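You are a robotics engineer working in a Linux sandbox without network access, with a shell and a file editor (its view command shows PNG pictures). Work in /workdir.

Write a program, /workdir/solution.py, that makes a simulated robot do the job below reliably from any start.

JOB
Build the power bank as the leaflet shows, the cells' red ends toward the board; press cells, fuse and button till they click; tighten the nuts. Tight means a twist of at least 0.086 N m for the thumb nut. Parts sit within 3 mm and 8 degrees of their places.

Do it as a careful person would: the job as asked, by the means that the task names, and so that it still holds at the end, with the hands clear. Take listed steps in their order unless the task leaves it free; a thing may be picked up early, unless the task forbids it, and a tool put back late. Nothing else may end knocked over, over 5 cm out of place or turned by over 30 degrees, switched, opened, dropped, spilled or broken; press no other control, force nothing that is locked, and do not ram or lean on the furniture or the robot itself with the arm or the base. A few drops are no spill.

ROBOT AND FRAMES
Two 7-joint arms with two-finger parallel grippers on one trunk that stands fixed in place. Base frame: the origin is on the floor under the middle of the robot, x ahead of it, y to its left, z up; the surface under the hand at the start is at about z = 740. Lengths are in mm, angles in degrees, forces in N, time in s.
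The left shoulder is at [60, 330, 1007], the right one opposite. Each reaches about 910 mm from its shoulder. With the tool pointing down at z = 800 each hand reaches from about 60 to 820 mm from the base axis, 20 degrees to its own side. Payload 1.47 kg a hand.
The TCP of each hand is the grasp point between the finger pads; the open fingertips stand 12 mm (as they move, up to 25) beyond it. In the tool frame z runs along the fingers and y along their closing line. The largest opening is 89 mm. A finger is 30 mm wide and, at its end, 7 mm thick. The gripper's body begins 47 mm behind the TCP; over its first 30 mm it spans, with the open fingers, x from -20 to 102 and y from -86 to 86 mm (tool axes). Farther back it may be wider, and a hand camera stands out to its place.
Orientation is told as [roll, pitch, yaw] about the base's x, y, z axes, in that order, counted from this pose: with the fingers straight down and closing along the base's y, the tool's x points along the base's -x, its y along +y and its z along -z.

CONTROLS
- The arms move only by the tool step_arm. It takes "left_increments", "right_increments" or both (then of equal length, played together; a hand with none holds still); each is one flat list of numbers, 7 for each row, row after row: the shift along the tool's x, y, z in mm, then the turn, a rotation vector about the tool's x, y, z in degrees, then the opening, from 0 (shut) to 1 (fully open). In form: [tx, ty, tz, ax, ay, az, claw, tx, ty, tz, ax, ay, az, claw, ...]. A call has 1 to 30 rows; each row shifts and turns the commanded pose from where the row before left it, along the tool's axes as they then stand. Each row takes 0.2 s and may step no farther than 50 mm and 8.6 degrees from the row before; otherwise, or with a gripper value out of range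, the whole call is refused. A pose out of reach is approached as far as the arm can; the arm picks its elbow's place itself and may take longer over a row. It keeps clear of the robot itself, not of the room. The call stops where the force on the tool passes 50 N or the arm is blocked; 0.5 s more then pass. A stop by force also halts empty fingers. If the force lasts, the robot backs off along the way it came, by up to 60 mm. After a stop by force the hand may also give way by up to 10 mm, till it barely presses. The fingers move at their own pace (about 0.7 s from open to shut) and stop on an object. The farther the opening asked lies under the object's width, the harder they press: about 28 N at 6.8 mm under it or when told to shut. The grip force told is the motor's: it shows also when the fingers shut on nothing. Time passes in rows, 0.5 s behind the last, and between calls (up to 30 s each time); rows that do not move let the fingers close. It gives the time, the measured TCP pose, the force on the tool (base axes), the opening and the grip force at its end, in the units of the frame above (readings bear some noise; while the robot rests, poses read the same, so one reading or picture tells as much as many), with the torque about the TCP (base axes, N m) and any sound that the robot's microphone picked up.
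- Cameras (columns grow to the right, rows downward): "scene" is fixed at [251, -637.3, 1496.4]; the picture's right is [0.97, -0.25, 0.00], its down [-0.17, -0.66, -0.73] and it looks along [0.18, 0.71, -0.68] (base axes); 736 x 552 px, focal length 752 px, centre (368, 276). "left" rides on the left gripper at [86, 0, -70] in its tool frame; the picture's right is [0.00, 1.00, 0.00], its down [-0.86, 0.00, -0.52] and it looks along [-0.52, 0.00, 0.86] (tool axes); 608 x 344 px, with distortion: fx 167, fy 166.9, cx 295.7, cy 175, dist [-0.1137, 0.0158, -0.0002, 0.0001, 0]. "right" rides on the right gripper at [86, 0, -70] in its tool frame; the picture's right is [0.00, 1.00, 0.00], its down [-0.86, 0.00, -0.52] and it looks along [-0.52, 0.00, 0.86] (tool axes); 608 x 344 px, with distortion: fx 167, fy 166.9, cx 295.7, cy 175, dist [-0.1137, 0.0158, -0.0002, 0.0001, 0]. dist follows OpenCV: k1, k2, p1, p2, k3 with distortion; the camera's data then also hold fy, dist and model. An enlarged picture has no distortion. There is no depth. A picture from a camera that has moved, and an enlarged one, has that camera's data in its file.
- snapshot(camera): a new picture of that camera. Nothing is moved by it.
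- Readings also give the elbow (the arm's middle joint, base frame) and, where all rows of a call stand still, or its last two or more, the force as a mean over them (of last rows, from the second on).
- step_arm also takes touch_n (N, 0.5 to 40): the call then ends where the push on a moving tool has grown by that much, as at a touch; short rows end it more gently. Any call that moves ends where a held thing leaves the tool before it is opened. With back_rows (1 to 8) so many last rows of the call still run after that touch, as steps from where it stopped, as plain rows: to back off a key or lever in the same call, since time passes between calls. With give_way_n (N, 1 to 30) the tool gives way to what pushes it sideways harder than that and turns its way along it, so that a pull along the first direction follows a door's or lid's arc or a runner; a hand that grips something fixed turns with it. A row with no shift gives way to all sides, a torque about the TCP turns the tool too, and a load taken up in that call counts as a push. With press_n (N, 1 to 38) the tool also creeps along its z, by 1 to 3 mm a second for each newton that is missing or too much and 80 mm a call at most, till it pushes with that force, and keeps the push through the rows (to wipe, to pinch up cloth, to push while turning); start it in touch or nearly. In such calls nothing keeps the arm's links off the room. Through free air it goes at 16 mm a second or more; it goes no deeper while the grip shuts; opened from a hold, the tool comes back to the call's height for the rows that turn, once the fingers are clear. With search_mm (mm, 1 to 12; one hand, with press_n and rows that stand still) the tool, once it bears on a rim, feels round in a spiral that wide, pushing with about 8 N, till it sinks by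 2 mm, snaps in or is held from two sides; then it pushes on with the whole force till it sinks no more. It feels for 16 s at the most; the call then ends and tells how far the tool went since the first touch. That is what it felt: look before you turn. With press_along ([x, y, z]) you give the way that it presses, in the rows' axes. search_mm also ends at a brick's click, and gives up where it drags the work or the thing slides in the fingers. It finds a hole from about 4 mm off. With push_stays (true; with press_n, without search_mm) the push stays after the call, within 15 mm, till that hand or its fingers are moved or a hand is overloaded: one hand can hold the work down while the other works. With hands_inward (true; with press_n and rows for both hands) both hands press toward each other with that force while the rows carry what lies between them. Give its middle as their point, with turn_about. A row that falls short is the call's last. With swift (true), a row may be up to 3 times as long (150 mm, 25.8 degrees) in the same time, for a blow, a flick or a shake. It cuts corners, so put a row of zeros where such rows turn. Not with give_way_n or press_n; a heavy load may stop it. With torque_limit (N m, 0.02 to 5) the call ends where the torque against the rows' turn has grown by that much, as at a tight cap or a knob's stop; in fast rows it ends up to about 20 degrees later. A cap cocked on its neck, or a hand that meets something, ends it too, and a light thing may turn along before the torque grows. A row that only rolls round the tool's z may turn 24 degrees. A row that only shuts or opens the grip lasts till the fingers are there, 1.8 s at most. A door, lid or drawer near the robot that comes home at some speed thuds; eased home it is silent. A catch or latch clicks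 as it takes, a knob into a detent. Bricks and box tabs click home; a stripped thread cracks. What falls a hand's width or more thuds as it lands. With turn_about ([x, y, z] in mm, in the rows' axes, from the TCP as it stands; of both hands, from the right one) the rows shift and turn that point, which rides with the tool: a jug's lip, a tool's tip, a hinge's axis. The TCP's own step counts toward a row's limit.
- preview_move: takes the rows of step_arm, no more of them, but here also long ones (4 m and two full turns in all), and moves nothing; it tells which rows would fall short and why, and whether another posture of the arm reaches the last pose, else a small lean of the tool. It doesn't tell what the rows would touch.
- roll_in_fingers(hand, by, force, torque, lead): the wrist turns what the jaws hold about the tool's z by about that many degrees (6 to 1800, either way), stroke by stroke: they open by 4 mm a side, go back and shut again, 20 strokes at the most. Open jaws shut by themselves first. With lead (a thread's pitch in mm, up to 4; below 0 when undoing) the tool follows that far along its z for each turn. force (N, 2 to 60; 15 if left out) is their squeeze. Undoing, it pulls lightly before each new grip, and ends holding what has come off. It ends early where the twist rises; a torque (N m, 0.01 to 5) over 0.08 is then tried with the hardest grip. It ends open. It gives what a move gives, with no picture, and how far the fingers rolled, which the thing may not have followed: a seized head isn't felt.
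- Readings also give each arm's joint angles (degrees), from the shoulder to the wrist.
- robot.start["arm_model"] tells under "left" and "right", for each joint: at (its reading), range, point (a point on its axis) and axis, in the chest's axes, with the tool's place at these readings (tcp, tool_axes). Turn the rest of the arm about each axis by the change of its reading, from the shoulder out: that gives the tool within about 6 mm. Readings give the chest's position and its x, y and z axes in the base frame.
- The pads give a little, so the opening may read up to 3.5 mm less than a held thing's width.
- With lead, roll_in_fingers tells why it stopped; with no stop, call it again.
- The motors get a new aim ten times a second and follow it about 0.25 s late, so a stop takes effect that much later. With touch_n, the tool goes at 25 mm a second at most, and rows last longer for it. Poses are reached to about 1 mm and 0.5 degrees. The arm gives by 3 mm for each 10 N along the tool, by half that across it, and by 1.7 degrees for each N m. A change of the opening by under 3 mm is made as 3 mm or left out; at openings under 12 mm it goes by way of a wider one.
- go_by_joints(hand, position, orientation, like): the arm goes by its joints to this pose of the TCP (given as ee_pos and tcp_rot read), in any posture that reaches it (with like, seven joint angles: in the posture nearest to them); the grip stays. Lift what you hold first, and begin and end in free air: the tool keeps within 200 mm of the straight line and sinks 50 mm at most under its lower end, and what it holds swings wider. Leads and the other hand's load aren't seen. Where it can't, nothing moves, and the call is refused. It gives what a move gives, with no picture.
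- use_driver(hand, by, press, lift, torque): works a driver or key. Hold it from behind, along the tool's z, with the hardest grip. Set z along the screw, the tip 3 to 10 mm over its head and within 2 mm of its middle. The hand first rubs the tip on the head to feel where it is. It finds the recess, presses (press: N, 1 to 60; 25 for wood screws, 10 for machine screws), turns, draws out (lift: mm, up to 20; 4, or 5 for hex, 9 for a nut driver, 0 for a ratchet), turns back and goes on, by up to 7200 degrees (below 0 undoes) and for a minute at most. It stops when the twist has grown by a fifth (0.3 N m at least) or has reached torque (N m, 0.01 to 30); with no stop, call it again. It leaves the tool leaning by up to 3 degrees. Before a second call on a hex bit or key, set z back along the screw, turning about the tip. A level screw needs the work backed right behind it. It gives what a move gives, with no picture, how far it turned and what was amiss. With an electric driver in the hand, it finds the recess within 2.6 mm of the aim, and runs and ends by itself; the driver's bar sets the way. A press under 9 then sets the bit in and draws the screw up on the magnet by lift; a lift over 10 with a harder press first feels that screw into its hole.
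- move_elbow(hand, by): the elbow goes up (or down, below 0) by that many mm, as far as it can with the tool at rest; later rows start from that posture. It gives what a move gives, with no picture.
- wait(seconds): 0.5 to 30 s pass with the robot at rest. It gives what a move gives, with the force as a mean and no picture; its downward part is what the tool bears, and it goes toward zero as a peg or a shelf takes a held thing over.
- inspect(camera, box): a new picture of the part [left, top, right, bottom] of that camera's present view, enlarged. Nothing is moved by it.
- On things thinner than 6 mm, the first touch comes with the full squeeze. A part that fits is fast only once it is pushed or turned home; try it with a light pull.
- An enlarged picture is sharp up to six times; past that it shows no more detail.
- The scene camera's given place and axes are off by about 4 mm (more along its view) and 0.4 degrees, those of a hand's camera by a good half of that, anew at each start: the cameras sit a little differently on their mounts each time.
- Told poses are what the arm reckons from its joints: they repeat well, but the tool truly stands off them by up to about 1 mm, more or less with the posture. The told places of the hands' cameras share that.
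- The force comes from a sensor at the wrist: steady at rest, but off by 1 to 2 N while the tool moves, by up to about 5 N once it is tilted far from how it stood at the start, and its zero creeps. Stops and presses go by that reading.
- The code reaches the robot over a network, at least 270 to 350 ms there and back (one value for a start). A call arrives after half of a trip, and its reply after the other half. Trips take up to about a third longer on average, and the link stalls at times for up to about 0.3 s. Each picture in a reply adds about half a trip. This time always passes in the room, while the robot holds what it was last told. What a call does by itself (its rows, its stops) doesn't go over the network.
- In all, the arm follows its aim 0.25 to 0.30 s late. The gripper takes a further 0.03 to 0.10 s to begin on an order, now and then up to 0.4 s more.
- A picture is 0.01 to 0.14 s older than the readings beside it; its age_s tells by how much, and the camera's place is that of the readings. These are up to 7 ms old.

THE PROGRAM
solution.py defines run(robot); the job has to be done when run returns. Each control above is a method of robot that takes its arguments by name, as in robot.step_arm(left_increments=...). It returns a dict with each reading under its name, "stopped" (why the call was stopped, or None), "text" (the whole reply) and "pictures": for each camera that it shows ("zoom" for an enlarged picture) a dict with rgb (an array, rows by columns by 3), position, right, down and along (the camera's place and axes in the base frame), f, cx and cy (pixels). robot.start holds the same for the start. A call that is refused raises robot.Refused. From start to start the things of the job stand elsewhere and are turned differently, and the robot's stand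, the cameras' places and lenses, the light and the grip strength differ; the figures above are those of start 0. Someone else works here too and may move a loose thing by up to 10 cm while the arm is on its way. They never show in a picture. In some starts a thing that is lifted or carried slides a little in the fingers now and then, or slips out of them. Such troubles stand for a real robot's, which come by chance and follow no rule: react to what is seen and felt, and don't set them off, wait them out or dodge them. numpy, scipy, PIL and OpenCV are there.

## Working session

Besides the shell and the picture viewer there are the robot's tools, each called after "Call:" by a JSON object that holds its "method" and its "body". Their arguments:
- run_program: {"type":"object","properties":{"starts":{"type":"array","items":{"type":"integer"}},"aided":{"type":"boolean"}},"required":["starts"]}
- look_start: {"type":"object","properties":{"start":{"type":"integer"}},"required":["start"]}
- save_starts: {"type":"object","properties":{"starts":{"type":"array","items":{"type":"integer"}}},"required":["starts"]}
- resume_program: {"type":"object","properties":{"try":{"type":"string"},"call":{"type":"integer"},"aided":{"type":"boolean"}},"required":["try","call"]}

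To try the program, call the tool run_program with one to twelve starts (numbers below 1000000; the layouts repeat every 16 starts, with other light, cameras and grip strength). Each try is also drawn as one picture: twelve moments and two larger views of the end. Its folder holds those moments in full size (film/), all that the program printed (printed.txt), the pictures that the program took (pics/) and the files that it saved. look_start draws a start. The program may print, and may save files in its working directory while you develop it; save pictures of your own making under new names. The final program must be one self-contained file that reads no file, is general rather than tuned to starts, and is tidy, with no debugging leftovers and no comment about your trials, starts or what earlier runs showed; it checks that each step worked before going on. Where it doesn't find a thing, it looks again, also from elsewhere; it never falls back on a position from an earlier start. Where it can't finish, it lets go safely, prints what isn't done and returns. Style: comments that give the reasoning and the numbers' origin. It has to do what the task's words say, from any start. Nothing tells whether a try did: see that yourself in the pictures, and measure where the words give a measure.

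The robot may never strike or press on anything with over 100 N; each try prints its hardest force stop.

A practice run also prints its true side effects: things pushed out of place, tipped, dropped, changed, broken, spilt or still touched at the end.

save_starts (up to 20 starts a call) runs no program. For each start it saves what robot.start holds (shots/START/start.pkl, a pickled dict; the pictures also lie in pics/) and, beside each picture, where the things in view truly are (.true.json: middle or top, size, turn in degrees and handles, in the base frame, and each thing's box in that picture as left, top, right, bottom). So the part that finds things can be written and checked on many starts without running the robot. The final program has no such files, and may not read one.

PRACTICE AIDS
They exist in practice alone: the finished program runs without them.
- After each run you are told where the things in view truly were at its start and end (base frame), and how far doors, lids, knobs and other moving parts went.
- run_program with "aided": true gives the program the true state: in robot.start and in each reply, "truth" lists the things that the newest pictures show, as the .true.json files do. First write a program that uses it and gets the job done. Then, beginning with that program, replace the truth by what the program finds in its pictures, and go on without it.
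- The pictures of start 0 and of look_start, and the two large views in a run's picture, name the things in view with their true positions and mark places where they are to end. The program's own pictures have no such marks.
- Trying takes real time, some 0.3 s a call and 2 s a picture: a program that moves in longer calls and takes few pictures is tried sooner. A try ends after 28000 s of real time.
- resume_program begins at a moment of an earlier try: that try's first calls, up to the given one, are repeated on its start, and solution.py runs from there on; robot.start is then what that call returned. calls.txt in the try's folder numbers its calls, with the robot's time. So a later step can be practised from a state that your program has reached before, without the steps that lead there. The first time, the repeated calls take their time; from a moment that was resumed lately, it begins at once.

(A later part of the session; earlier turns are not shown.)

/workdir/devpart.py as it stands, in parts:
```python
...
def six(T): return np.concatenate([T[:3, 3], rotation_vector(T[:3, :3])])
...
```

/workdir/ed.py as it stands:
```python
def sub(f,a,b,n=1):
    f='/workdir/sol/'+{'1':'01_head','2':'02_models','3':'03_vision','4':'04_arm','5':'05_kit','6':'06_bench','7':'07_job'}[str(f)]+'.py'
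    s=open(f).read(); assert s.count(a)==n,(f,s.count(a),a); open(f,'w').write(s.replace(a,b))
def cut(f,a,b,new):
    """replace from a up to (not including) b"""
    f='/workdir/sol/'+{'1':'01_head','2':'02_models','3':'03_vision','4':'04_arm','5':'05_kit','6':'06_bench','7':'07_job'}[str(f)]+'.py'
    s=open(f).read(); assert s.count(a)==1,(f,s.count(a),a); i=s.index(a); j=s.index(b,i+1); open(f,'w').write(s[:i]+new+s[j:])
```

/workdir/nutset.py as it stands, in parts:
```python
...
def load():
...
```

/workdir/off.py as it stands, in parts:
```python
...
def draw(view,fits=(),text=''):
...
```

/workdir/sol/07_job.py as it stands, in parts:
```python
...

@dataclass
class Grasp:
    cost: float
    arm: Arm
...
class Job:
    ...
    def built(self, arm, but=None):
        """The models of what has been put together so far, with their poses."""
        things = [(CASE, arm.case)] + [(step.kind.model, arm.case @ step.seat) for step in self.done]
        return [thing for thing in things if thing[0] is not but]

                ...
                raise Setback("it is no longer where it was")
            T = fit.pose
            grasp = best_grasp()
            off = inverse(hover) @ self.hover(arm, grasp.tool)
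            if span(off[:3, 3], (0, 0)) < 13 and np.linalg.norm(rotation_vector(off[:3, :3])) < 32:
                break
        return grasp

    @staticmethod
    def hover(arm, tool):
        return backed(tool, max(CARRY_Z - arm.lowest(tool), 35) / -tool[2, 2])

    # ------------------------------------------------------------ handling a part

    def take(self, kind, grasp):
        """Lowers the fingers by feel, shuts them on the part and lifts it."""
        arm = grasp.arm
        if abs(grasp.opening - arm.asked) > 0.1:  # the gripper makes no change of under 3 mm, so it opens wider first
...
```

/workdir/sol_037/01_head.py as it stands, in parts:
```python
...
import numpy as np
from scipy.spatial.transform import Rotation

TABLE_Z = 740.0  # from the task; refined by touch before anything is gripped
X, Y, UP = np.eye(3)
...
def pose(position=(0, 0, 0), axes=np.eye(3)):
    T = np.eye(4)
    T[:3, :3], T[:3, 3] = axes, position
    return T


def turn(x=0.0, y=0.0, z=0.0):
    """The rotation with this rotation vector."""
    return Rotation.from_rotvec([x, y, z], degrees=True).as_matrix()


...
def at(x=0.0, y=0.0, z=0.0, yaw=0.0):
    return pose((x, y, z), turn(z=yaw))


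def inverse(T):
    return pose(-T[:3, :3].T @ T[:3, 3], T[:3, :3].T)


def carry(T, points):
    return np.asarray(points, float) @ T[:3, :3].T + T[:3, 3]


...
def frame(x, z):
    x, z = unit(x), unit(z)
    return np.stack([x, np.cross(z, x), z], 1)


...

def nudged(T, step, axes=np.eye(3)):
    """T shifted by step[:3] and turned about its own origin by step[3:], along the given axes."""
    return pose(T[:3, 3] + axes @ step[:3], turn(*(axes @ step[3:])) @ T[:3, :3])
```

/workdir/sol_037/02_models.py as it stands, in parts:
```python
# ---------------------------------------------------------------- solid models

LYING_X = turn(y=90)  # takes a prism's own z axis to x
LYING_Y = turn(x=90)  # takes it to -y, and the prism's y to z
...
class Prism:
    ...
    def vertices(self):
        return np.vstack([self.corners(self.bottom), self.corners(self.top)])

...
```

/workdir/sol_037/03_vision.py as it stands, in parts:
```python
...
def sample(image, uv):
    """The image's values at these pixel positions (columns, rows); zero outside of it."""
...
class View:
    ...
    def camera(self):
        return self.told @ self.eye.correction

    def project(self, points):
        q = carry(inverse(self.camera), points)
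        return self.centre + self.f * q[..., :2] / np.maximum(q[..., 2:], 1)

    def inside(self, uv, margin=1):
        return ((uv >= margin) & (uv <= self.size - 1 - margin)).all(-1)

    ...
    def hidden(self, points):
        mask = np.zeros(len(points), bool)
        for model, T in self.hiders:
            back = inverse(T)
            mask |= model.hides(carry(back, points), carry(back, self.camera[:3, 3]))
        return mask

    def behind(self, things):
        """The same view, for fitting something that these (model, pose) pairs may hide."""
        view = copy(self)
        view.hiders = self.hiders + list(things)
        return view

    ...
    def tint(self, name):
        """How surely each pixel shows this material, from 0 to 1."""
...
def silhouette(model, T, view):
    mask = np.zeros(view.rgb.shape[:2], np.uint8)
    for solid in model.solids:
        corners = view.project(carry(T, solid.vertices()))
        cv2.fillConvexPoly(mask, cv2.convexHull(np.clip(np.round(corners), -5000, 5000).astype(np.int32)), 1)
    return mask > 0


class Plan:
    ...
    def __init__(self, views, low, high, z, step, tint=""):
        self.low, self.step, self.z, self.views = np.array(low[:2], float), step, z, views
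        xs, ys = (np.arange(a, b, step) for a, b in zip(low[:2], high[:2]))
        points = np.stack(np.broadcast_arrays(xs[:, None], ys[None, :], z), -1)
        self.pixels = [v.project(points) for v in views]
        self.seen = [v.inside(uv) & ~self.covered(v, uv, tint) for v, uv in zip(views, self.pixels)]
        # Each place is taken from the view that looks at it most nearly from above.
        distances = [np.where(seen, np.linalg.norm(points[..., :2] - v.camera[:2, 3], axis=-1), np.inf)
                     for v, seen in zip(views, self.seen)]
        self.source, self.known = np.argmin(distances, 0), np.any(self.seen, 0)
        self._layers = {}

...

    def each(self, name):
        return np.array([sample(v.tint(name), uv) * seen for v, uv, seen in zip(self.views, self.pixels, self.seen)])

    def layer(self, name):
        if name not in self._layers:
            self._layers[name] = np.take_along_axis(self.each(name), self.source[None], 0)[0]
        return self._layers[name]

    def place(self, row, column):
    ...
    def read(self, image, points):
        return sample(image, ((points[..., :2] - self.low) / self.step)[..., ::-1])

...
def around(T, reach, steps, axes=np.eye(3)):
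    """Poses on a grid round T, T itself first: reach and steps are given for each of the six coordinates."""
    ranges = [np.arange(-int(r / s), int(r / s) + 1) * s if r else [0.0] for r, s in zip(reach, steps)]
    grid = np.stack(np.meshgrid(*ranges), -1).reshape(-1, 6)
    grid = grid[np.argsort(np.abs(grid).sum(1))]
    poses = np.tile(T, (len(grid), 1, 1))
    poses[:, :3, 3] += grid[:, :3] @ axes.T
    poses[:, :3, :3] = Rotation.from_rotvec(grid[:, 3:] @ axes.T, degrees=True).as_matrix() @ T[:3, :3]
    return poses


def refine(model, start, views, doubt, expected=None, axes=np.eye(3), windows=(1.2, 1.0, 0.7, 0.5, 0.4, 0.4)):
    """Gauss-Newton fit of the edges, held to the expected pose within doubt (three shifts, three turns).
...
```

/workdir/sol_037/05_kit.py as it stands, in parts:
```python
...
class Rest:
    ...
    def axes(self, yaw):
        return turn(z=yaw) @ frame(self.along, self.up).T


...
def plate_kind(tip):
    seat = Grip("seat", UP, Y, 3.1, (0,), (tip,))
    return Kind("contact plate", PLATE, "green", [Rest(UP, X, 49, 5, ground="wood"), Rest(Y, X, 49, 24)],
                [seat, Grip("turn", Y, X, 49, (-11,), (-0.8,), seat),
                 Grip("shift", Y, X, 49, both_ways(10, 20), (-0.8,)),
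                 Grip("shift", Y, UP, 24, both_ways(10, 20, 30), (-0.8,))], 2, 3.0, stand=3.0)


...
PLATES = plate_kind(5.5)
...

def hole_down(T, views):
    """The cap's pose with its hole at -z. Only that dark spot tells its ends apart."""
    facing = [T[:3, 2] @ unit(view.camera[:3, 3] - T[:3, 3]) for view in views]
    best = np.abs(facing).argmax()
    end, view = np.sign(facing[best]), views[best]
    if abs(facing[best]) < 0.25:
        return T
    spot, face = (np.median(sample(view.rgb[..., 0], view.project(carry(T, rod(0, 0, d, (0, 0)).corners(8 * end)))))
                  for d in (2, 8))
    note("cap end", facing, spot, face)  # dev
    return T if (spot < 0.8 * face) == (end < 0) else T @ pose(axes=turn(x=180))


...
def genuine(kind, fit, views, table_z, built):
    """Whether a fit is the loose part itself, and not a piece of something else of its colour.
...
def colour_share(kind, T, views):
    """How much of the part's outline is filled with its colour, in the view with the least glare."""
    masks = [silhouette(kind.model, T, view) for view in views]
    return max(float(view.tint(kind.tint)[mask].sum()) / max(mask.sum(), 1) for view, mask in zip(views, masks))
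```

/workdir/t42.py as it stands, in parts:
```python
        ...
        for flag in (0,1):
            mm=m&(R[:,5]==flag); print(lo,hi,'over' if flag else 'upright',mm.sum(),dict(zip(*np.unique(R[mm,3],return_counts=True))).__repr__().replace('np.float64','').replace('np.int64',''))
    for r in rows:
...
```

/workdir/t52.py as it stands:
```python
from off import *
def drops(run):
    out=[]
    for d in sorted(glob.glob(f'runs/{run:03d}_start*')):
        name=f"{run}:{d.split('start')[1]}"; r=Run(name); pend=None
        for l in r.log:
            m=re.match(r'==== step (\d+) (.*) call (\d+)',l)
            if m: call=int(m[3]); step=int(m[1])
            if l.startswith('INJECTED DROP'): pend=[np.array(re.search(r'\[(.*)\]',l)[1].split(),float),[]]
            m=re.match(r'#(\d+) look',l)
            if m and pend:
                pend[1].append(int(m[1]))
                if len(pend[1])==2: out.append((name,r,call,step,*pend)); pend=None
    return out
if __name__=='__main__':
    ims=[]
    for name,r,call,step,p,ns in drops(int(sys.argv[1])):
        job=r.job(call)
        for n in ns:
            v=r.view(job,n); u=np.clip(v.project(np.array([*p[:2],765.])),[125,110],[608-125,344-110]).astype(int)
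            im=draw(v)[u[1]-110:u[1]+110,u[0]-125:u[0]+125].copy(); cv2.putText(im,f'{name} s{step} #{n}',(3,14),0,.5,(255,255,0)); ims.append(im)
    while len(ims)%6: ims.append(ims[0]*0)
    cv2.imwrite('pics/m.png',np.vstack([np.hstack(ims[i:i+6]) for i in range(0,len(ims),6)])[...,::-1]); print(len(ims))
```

View /workdir/pics/m.png

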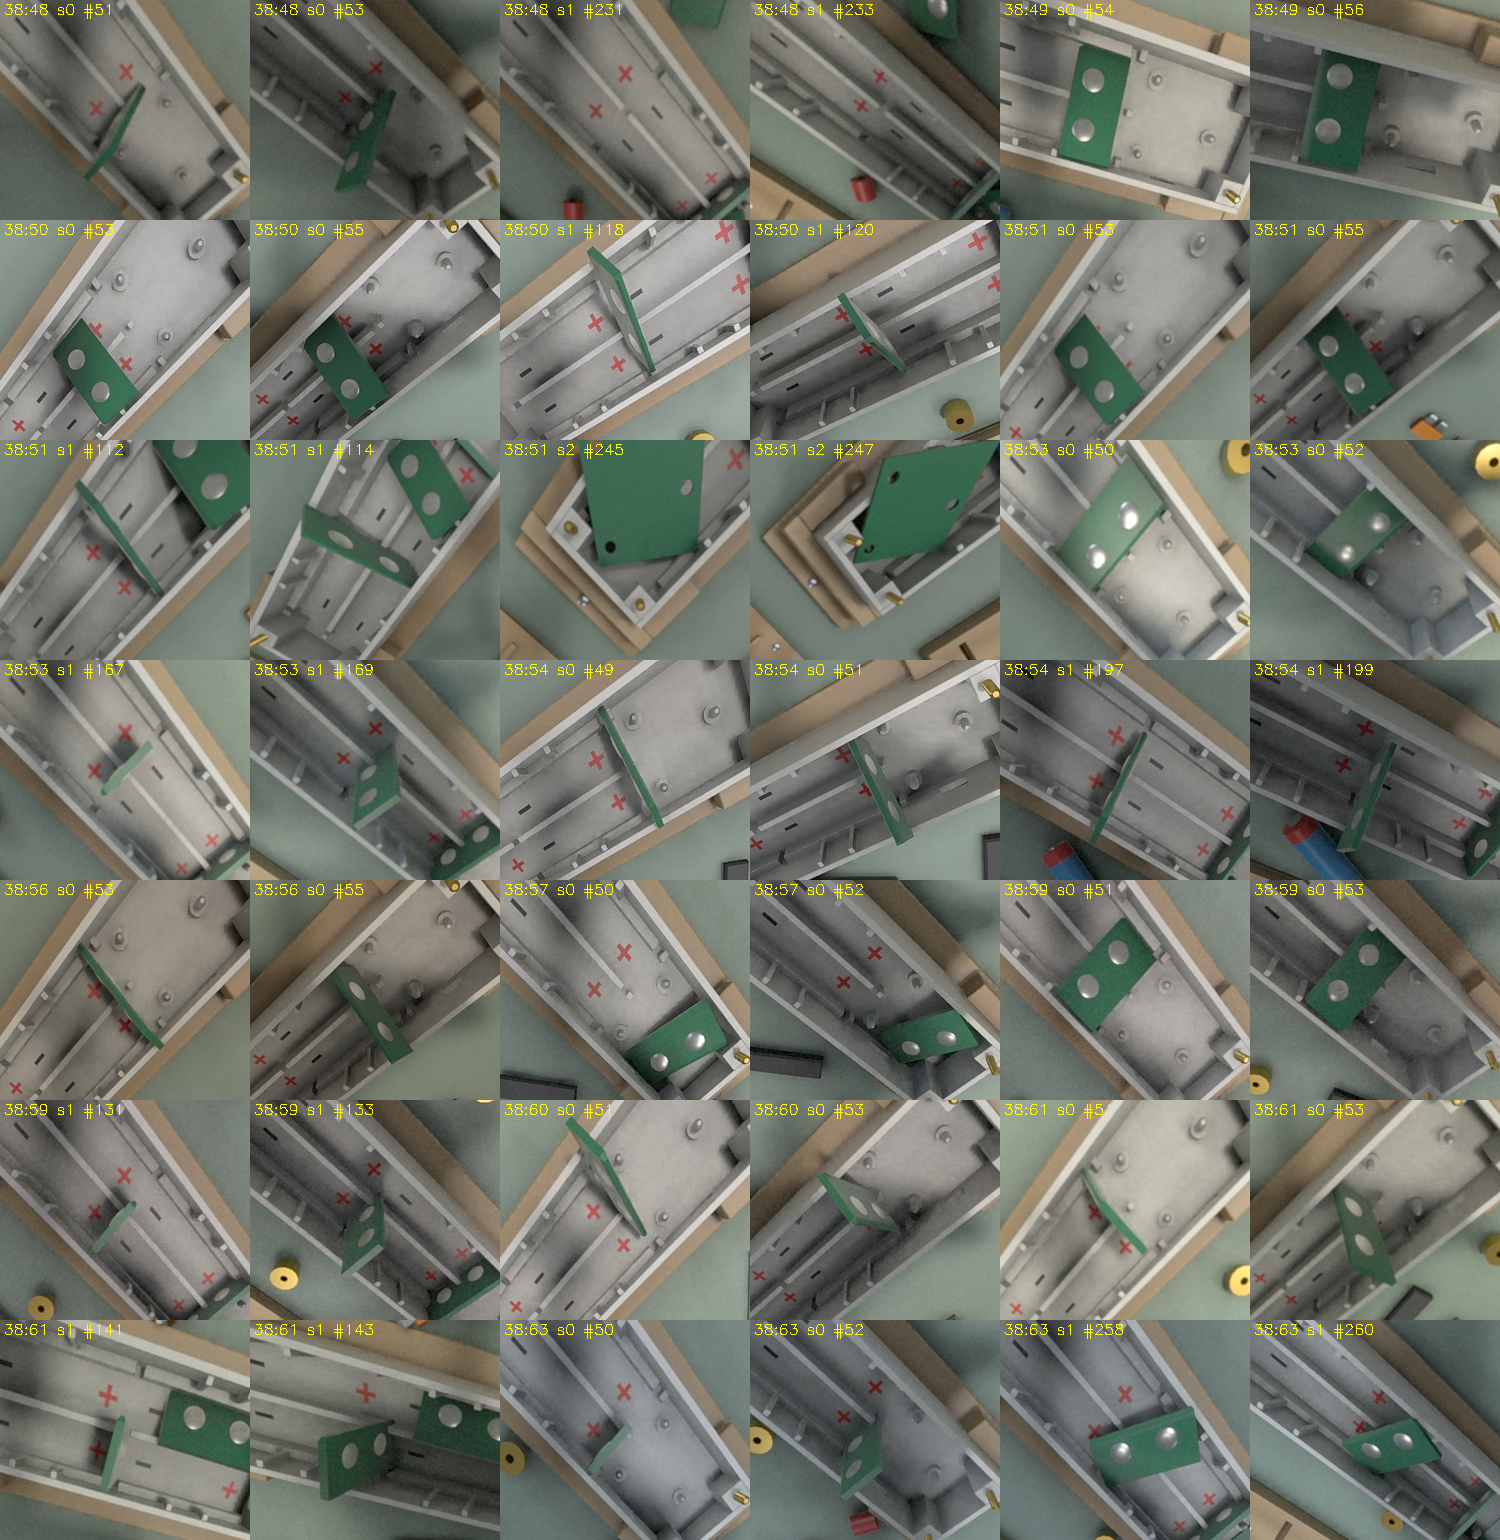

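```bash
cd /workdir && tail -3 runs/038_start60/calls.txt; ls runs/038_start60 | grep -v '^d[0-9]'; for s in 48 49 50 51; do echo "=== $s"; grep -E "INJECTED|@ spot|@ plan|SETBACK|==== step|@ measure|@ drag|set down|found in seat" runs/038_start$s/log.txt | sed -E 's/ +/ /g; s/contact plate//; s/\[d[0-9]+\]//; s/([0-9])\.[0-9]+ /\1 /g' | awk '{k=$2 $3 $4 $5 $6; if (k!=p) print; p=k}' | grep -v "@ measure" | head -42 | cut -c1-90; done
```

```text
164 367.0 s step_arm
165 370.2 s step_arm
166 371.6 s step_arm
calls.txt
film
film.png
log.txt
pics
printed.txt
replies.pkl
solution.py
state.pkl
=== 48
==== step 0  call 35 t105 cpu 36
 @ spot  [ 278 136 754 0 -0 -179.85] 0 
 @ plan right seat 0 12 [278 136 784.86] -179 
 @ plan right seat 0 12 [278 136 784.84] 179 
INJECTED DROP  15 [407 10 842.14]
 @ SETBACK it slipped out of the fingers 
 @ spot  [409 10 754 0. -0 0.43] 0 
 @ spot  [406 4 754 0. 0. 30.15] 0 
 @ spot  [398 3 777 0 0 28 ] 0 
 @ spot  [ 393 8 763 29 -110 -110.45] 0 
 @ spot  [383 3 754 -0 -0. 0.91] 0 
 @ spot  [408 10 754 -0. -0. 1.06] 0 
 @ spot  [395 12 754 0. 0 175.27] 0 
 @ spot  [402 4 785 -0. 0. -0.08] 0 
 @ spot  [405 7 785 -0. 0. 8.27] 0 
 @ spot  [ 389 4 775 0. 0 -172.15] 0 
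 @ spot  [278 95 754 -0 0. 0.02] 0 
 @ spot  [269 95 754 -0. 0. -0.04] 0 
 @ spot  [280 95 754 0 -0. 0.05] 0 
 @ spot  [277 55 754 -0 -0 0.15] 0 
 @ spot  [278 56 754 0 -0. 0.14] 0 
 @ plan right seat 0 12 [278 56 784.71] -179 
 @ plan right seat 0 12 [278 56 784.84] 179 
 @ SETBACK it would not go into its seat 
 @ set down [310. -30. 751 0. -0. 99.85] 
 @ spot  [308 -30 751 -0. -0 99.64] 0 
 @ plan right seat 0 12 [308 -30 781.88] -80 
 @ plan right seat 0 12 [308 -30 781.91] -80 
 @ SETBACK it would not go into its seat 
 @ set down [ 570. -100. 751 -0. 0. 20.14] 
 @ spot  [570 -99 751 0 -0. 19.96] 0 
 @ plan right seat 0 12 [570 -99 781.81] -160 
 @ plan right seat 0 12 [ 570 -100 781.98] -160 
==== step 1  call 216 t500 cpu 127
 @ spot  [278 95 754 0 -0 0.09] 0 
 @ plan right seat 0 12 [278 95 784.74] -179 
 @ plan right seat 0 12 [278 96 784.58] 179 
INJECTED DROP  25 [408 79 842 ]
 @ SETBACK it slipped out of the fingers 
 @ spot  [408 79 767 -0. 0. -0 ] 0 
 @ spot  [403 9 761 0 0. 179 ] 0 
 @ spot  [465 79 754 0 0 30.39] 0 
=== 49
==== step 0  call 38 t117 cpu 36
 @ spot  [428 -54 754 -0 -0 -0.28] 0 
 @ plan left seat 0 12 [428 -54 784 ] 179 
 @ plan left seat 0 12 [428 -54 784 ] 179 
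INJECTED DROP  9 [ 558 -140 842.55]
 @ SETBACK it slipped out of the fingers 
 @ spot  [ 555 -125 765 81 23 -19.39] 0 
 @ plan right shift 4 33 [ 567 -122 787.27] -178 
 @ plan right shift 12 33 [ 566 -119 785.24] -178 
 @ SETBACK the fingers met something on the way down 
 @ spot  [ 529 -139 754 -0 -0 -89.86] 0 
 @ spot  [ 552 -115 754 -0. -0. -1.44] 0 
 @ spot  [ 556 -115 754 -0. 0. 0.79] 0 
 @ spot  [ 552 -136 754 0 0. 5.26] 0 
 @ spot  [ 555 -136 754 -0. -0. -0 ] 0 
 @ spot  [ 556 -125 769 89 2 2.34] 0 
 @ spot  [ 552 -115 754 0 -0 -1.13] 0 
 @ spot  [ 559 -115 754 0. 0 172.86] 0 
 @ spot  [ 551 -114 754 -0. 0 170.75] 0 
 @ spot  [ 557 -138 764 -0. -0. -0.04] 0 
 @ spot  [427 -13 753 -0 0 0.25] 0 
 @ spot  [427 -13 754 0. -0. 0.18] 0 
 @ plan right seat 0 12 [427 -13 784.42] -179 
 @ plan right seat 0 12 [427 -13 784.11] -179 
 @ SETBACK it would not go into its seat 
 @ set down [ 410. -180. 751 -0. 0. 80.13] 
 @ spot  [ 410 -179 751 -0 0. 80.34] 0 
 @ plan right seat 0 12 [ 410 -179 781.69] -99 
 @ plan right seat 0 12 [ 410 -179 781.46] -99 
 @ SETBACK it would not go into its seat 
 @ set down [ 410. -230. 751 0. 0. -99.93] 
 @ spot  [ 410 -230 750 -0 -0. 80.25] 0 
 @ plan right seat 0 12 [ 410 -230 781. ] -99 
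 @ plan right seat 0 12 [ 410 -229 781.77] -99 
 @ SETBACK it would not go into its seat 
 @ set down [ 400. -280. 751 0. -0. 80.13] 
=== 50
==== step 0  call 38 t117 cpu 35
 @ spot  [377 85 754 -0 0 0.05] 0 
 @ plan left seat 0 12 [377 85 784 ] -179 
 @ plan left seat 0 12 [377 85 784.66] -179 
INJECTED DROP  3 [507 -40 842 ]
 @ SETBACK it slipped out of the fingers 
 @ spot  [508 -40 766 -0. 0. 0.13] 0 
 @ spot  [506 -15 763 109 17 -30.11] 0 
 @ plan left shift 14 29 [514 -24 784.53] 178 
 @ plan left shift 4 33 [511 -14 790.21] 178 
 @ plan left shift 4 33 [511 -14 790.36] 178 
 @ set down [ 440. -180. 741 86 30 30.27] 
 @ spot  [ 437 -180 741 85 31 31.13] 0 
 @ plan right turn 1 58 [ 430 -172 763.56] -50 
 @ spot  [ 438 -181 741 86 30 30.85] 0 
 @ plan right turn 0 58 [ 431 -172 763.57] -50 
 @ plan right turn 0 58 [ 430 -172 763.24] -50 
==== step 1  call 103 t274 cpu 68
 @ spot  [377 45 754 -0 0 0.09] 0 
 @ plan left seat 0 12 [377 45 784.62] -179 
 @ plan left seat 0 12 [378 45 784.89] -179 
INJECTED DROP  26 [507 28 842.07]
 @ SETBACK it slipped out of the fingers 
 @ spot  [509 29 765 26 -29 2.28] 0 
 @ spot  [506 23 754 -0. 0. -6.18] 0 
 @ spot  [503 29 754 -0. -0. 7 ] 0 
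 @ spot  [509 32 754 0. -0. 16.98] 0 
 @ spot  [ 502 30 754 -0. 0. -163.06] 0 
 @ spot  [505 29 754 0. 0. -0 ] 0 
 @ spot  [511 23 754 -0 0. 174. ] 0 
 @ spot  [517 20 784 -0. -0. 17 ] 0 
 @ spot  [ 378 5 755 -0 -0 -179.91] 0 
 @ spot  [377 5 754 -0. 0 0.09] 0 
 @ plan left seat 0 12 [377 5 785.05] -179 
 @ plan left seat 0 12 [378 5 785.38] -179 
 @ SETBACK it would not go into its seat 
 @ set down [350. -60. 751 0. -0. 19.81] 
 @ spot  [350 -60 752 0 0 20.03] 0 
 @ plan left seat 0 12 [350 -60 782.58] -159 
 @ plan left seat 0 12 [349 -61 783.68] -159 
 @ SETBACK it would not go into its seat 
 @ set down [410. -50. 751 -0. -0. 179.89] 
=== 51
==== step 0  call 38 t114 cpu 34
 @ spot  [277 -3 753 -0 -0. 0.44] 0 
 @ plan left seat 0 12 [277 -3 784.11] -179 
 @ plan left seat 0 12 [278 -4 784.89] -179 
INJECTED DROP  6 [408 -89 842.47]
 @ SETBACK it slipped out of the fingers 
 @ spot  [408 -89 766 -0 0. 0.69] 0 
 @ spot  [407 -67 764 109 14 -27.44] 0 
 @ spot  [406 -67 764 109 14 -28.54] 0 
 @ spot  [433 -96 768 21 -11 94.75] 0 
 @ spot  [410 -59 754 -0. 0. 160 ] 0 
 @ spot  [408 -89 765 -0. -0. -0.16] 0 
 @ spot  [406 -64 749 89 -7 -7.96] 0 
 @ spot  [421 -68 758 5 124 124 ] 0 
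 @ spot  [384 -58 751 -0. -0. 86.04] 0 
 @ spot  [409 -57 748 30 109 109.68] 0 
 @ spot  [278 36 754 -0. 0 0 ] 0 
 @ spot  [277 36 754 -0. -0 0.41] 0 
 @ plan left seat 0 12 [277 36 785.03] -179 
 @ plan left seat 0 12 [278 36 785.36] -179 
==== step 1  call 95 t248 cpu 78
 @ spot  [278 -43 754 0 0 0 ] 0 
 @ plan left seat 0 12 [278 -43 785.09] -179 
 @ plan left seat 0 12 [278 -44 785.98] -179 
INJECTED DROP  25 [408 -19 842.47]
 @ SETBACK it slipped out of the fingers 
 @ spot  [410 -20 773 -51 1 169.88] 0 
 @ plan left seat 0 12 [393 -19 799.09] 177 
 @ plan left seat 0 12 [409 -21 805 ] 177 
 @ plan left seat 0 12 [395. -19 799.58] 177 
 @ plan left seat 0 12 [393. -20 800.11] 177 
 @ SETBACK it would not go into its seat 
 @ set down [ 300. -120. 751 -0. 0. 0.28] 
 @ spot  [ 302 -120 750 -0. 0 0.77] 0 
 @ plan left seat 0 12 [ 302 -120 780.34] -179 
 @ plan left seat 0 12 [ 302 -121 784.59] -179 
==== step 2  call 187 t422 cpu 127
 @ spot  [ 341 -264 741 89 -12 -12.66] 0 
 @ spot  [ 334 -298 754 0 -0. -0.71] 0 
 @ spot  [ 330 -284 741 89 -12 -12.71] 0 
 @ spot  [ 340 -263 740 16 118 118.61] 0 
 @ spot  [ 319 -270 741 60 -80 -80.88] 0 
```

```bash
cd /workdir && python3 - <<'E'
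from ed import *
sub(1,'''from scipy.spatial.transform import Rotation
''','''from scipy import ndimage
from scipy.spatial.transform import Rotation
''')
sub(3,'''    def behind(self, things):
''','''    def covered(self, uv, tint):
        """Which pixels show the view's own fingers, or a known thing of the colour that is looked for."""
        known = self.hiders[:1] + [(model, T) for model, T in self.hiders if tint in model.colours]
        return sample(np.any([silhouette(model, T, self) for model, T in known], 0).astype(np.uint8), uv) > 0

    def behind(self, things):
''')
cut(3,'''    @staticmethod
    def covered(view, uv, tint):''','''    def each(self, name):''','')
sub(3,'''~self.covered(v, uv, tint)''','''~v.covered(uv, tint)''')
sub(3,'''    def each(self, name):
        return np.array([sample(v.tint(name), uv) * seen for v, uv, seen in zip(self.views, self.pixels, self.seen)])

    def layer(self, name):
        if name not in self._layers:
            self._layers[name] = np.take_along_axis(self.each(name), self.source[None], 0)[0]
''','''    def layer(self, name):
        if name not in self._layers:
            each = [sample(v.tint(name), uv) * seen for v, uv, seen in zip(self.views, self.pixels, self.seen)]
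            self._layers[name] = np.take_along_axis(np.array(each), self.source[None], 0)[0]
''')
sub(3,'''@dataclass
class Fit:
''','''class Canvas:
    """A square of 96 mm that faces a camera. It counts +1 where the view shows a colour, -1 where it shows
    another, and nothing where a known thing may be in the way."""
    SIZE, STEP = 80, 1.2

    def __init__(self, view, middle, tint):
        sight = middle - view.camera[:3, 3]
        self.camera = pose(view.camera[:3, 3], frame(np.cross(view.camera[:3, 1], sight), sight))
        self.distance = np.linalg.norm(sight)
        flat = (np.indices((self.SIZE, self.SIZE)).T.reshape(-1, 2) - self.SIZE / 2) * self.STEP
        points = middle + flat @ self.camera[:3, :2].T
        uv = view.project(points)
        worth = 2 * sample(view.tint(tint), uv) - 1
        worth[view.covered(uv, tint) | ~view.inside(uv) | (view.hidden(points) & (worth < 0))] = 0
        self.worth = worth.reshape(self.SIZE, self.SIZE)

    def scores(self, solid, poses):
        """What the solid's silhouette counts at each pose."""
        poses = inverse(self.camera) @ poses
        q = solid.vertices() @ poses[:, :3, :3].transpose(0, 2, 1) + poses[:, None, :3, 3]
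        corners = (q[..., :2] / q[..., 2:] * self.distance / self.STEP + self.SIZE / 2) * 16  # in 16ths of a cell
        return np.array([np.vdot(cv2.fillConvexPoly(np.zeros_like(self.worth), cv2.convexHull(c), 1, shift=4), self.worth)
                         for c in np.round(corners).astype(np.int32)])


@dataclass
class Fit:
''')
sub(3,'''    grid = grid[np.argsort(np.abs(grid).sum(1))]
    poses = np.tile(T, (len(grid), 1, 1))
    poses[:, :3, 3] += grid[:, :3] @ axes.T
    poses[:, :3, :3] = Rotation.from_rotvec(grid[:, 3:] @ axes.T, degrees=True).as_matrix() @ T[:3, :3]
    return poses
''','''    return nudged(np.tile(T, (len(grid), 1, 1)), grid[np.argsort(np.abs(grid).sum(1))], axes)
''')
cut(1,'''def nudged(T, step, axes=np.eye(3)):''','''

# ---------------------------------------------------------------- solid models''' if False else '''    return pose(T[:3, 3] + axes @ step[:3]''','''def nudged(T, step, axes=np.eye(3)):
    """T shifted by step[:3] and turned about its own origin by step[3:], along the given axes. Takes stacks too."""
    T = T.copy()
    T[..., :3, 3] += step[..., :3] @ axes.T
    T[..., :3, :3] = Rotation.from_rotvec(step[..., 3:] @ axes.T, degrees=True).as_matrix() @ T[..., :3, :3]
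    return T
#CUT''')
s=open('sol/01_head.py').read(); i=s.index('#CUT'); j=s.index('\n',i); open('sol/01_head.py','w').write(s[:i]+s[j+1:])
sub(5,'''def hole_down(T, views):''','''def tumbled(kind, case, point, views):
    """Fits of parts that lean at any angle in or against the case. Such a part lies where all views show its
    colour; from there, ever smaller random steps bring its silhouette to cover that colour."""
    body, random = kind.model.solids[0], np.random.default_rng(0)
    grid = np.stack(np.mgrid[-45:46:2, -70:71:2, 8:66:2], -1) + [0, carry(inverse(case), point)[1], 0]
    grid = carry(case, grid)
    pixels = [view.project(grid) for view in views]
    labels, count = ndimage.label(np.all([(sample(view.tint(body.tint), uv) > 0.5) & ~view.covered(uv, body.tint)
                                          for view, uv in zip(views, pixels)], 0))
    sizes = np.bincount(labels.ravel())[1:]
    for label in [i + 1 for i in np.argsort(-sizes)[:2] if sizes[i] > 15]:
        middle = grid[labels == label].mean(0)
        canvases = [Canvas(view, middle, body.tint) for view in views]
        poses = np.array([pose(middle, axes) for axes in Rotation.random(2000, random).as_matrix()])
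        for reach in np.geomspace(4, 0.4, 12):
            best = poses[np.argsort(-sum(canvas.scores(body, poses) for canvas in canvases))[:round(10 * reach)]]
            poses = np.repeat(best, 1000 // len(best), 0)
            poses = np.vstack([best, nudged(poses, random.normal(0, reach, (len(poses), 6)) * [1, 1, 1, 3, 3, 3])])
        centre = at(*body.vertices().mean(0))  # a half turn about it leaves the silhouette the same
        flips = [best[0] @ centre @ pose(axes=turn(*180 * axis)) @ inverse(centre) for axis in (0 * X, X, Y, UP)]
        yield max((refine(kind.model, T, views, (2, 2, 2, 4, 4, 4)) for T in flips), key=lambda fit: fit.match)


def hole_down(T, views):''')
E
tail -12 sol/01_head.py
cat > t53.py <<'E'
from t52 import *
ims=[]; D=drops(int(sys.argv[1])); part=int(sys.argv[2]); KIND={}
for name,r,call,step,p,ns in D[part::2]:
    job=r.job(call); kind=PLATES
    views=[r.view(job,n) for n in ns]; arm=views[0].eye.arm; built=job.built(arm); seen=[x.behind(built) for x in views]; t=time.time()
    fits=list(tumbled(kind,arm.case,p,seen)); 
    print(name,step,'%.1fs'%(time.time()-t),[(six(f.pose).round(),round(f.match,2),round(colour_share(kind,f.pose,seen),2),genuine(kind,f,seen,arm.table_z,built)) for f in fits],flush=True)
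    for v in seen:
        u=np.clip(v.project(np.array([*p[:2],765.])),[125,110],[608-125,344-110]).astype(int)
        im=draw(v,[(kind.model,f.pose) for f in fits])[u[1]-110:u[1]+110,u[0]-125:u[0]+125].copy(); cv2.putText(im,f'{name} s{step}',(3,14),0,.5,(255,255,0)); ims.append(im)
pickle.dump(ims,open(f'pics/p{part}.pkl','wb'))
E
cat > j2.py <<'E'
import pickle,numpy as np,cv2
ims=pickle.load(open('pics/p0.pkl','rb'))+pickle.load(open('pics/p1.pkl','rb'))
while len(ims)%6: ims.append(ims[0]*0)
cv2.imwrite('pics/m.png',np.vstack([np.hstack(ims[i:i+6]) for i in range(0,len(ims),6)])[...,::-1])
E
(python3 t53.py 38 0 > o1.txt 2>&1 & python3 t53.py 38 1 > o2.txt 2>&1; wait); cat o1.txt o2.txt | sed 's/array//g; s/np.float64//g; s/  */ /g'; python3 j2.py
```

```text
def tool_yaw(T):
    return bearing(-T[:2, 0])


def nudged(T, step, axes=np.eye(3)):
    """T shifted by step[:3] and turned about its own origin by step[3:], along the given axes. Takes stacks too."""
    T = T.copy()
    T[..., :3, 3] += step[..., :3] @ axes.T
    T[..., :3, :3] = Rotation.from_rotvec(step[..., 3:] @ axes.T, degrees=True).as_matrix() @ T[..., :3, :3]
    return T


38:48 0 1.4s [(([397., 6., 774., -4., 61., 9.]), (0.32), (0.84), False)]
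38:49 0 1.3s [(([ 557., -126., 764., 20., -135., 81.]), (0.25), (0.81), False)]
38:50 1 1.1s [(([521., 32., 753., 126., -36., 101.]), (0.23), (0.25), False)]
38:51 1 2.8s [(([407., -64., 764., 89., 20., -32.]), (0.58), (0.84), np.True_), (([410., -20., 774., 3., 146., 2.]), (0.56), (0.7), np.True_)]
38:53 0 1.5s [(([407., 20., 761., -85., 0., 1.]), (0.56), (0.7), np.True_)]
38:54 0 1.1s [(([ 559., -43., 776., -171., -2., 53.]), (0.57), (0.59), np.True_)]
38:56 0 1.2s [(([ 456., -87., 774., -171., 4., 51.]), (0.65), (0.78), np.True_)]
38:59 0 1.3s [(([ 455., 71., 763., 26., -112., 110.]), (0.58), (0.82), np.True_)]
38:60 0 2.5s [(([430., -44., 773., -28., -73., -42.]), (0.2), (0.24), False), (([424., -33., 757., -21., -70., -42.]), (0.22), (0.34), False)]
38:61 1 2.8s [(([569., -59., 756., 41., -41., -83.]), (0.49), (0.84), np.True_), (([547., -15., 773., 5., 95., -2.]), (0.48), (0.85), np.True_)]
38:63 1 1.2s [(([409., 118., 770., 2., 80., 124.]), (0.39), (0.85), np.False_)]
38:48 1 1.5s [(([ 405., -15., 757., -116., -61., 77.]), (0.32), (0.8), False)]
38:50 0 1.4s [(([507., -15., 765., 79., 25., -25.]), (0.57), (0.82), np.True_)]
38:51 0 1.6s [(([406., -67., 762., 85., 21., -24.]), (0.45), (0.81), np.False_)]
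38:51 2 1.6s [(([419., 32., 779., -52., -67., 91.]), (0.1), (0.94), False)]
38:53 1 1.3s [(([406., 79., 770., -3., 95., 0.]), (0.33), (0.67), False)]
38:54 1 1.5s [(([ 551., 30., 775., 1., -131., 1.]), (0.57), (0.69), np.True_)]
38:57 0 1.7s [(([458., -27., 763., -17., 108., 114.]), (0.6), (0.85), np.True_)]
38:59 1 1.4s [(([ 449., 129., 767., 123., 0., -128.]), (0.45), (0.64), False)]
38:61 0 2.4s [(([560., -85., 782., 1., 74., 2.]), (0.5), (0.7), np.True_), (([560., -85., 780., 2., 76., 2.]), (0.43), (0.7), np.False_)]
38:63 0 1.4s [(([ 397., 59., 772., -129., -6., -120.]), (0.36), (0.72), np.False_)]
```

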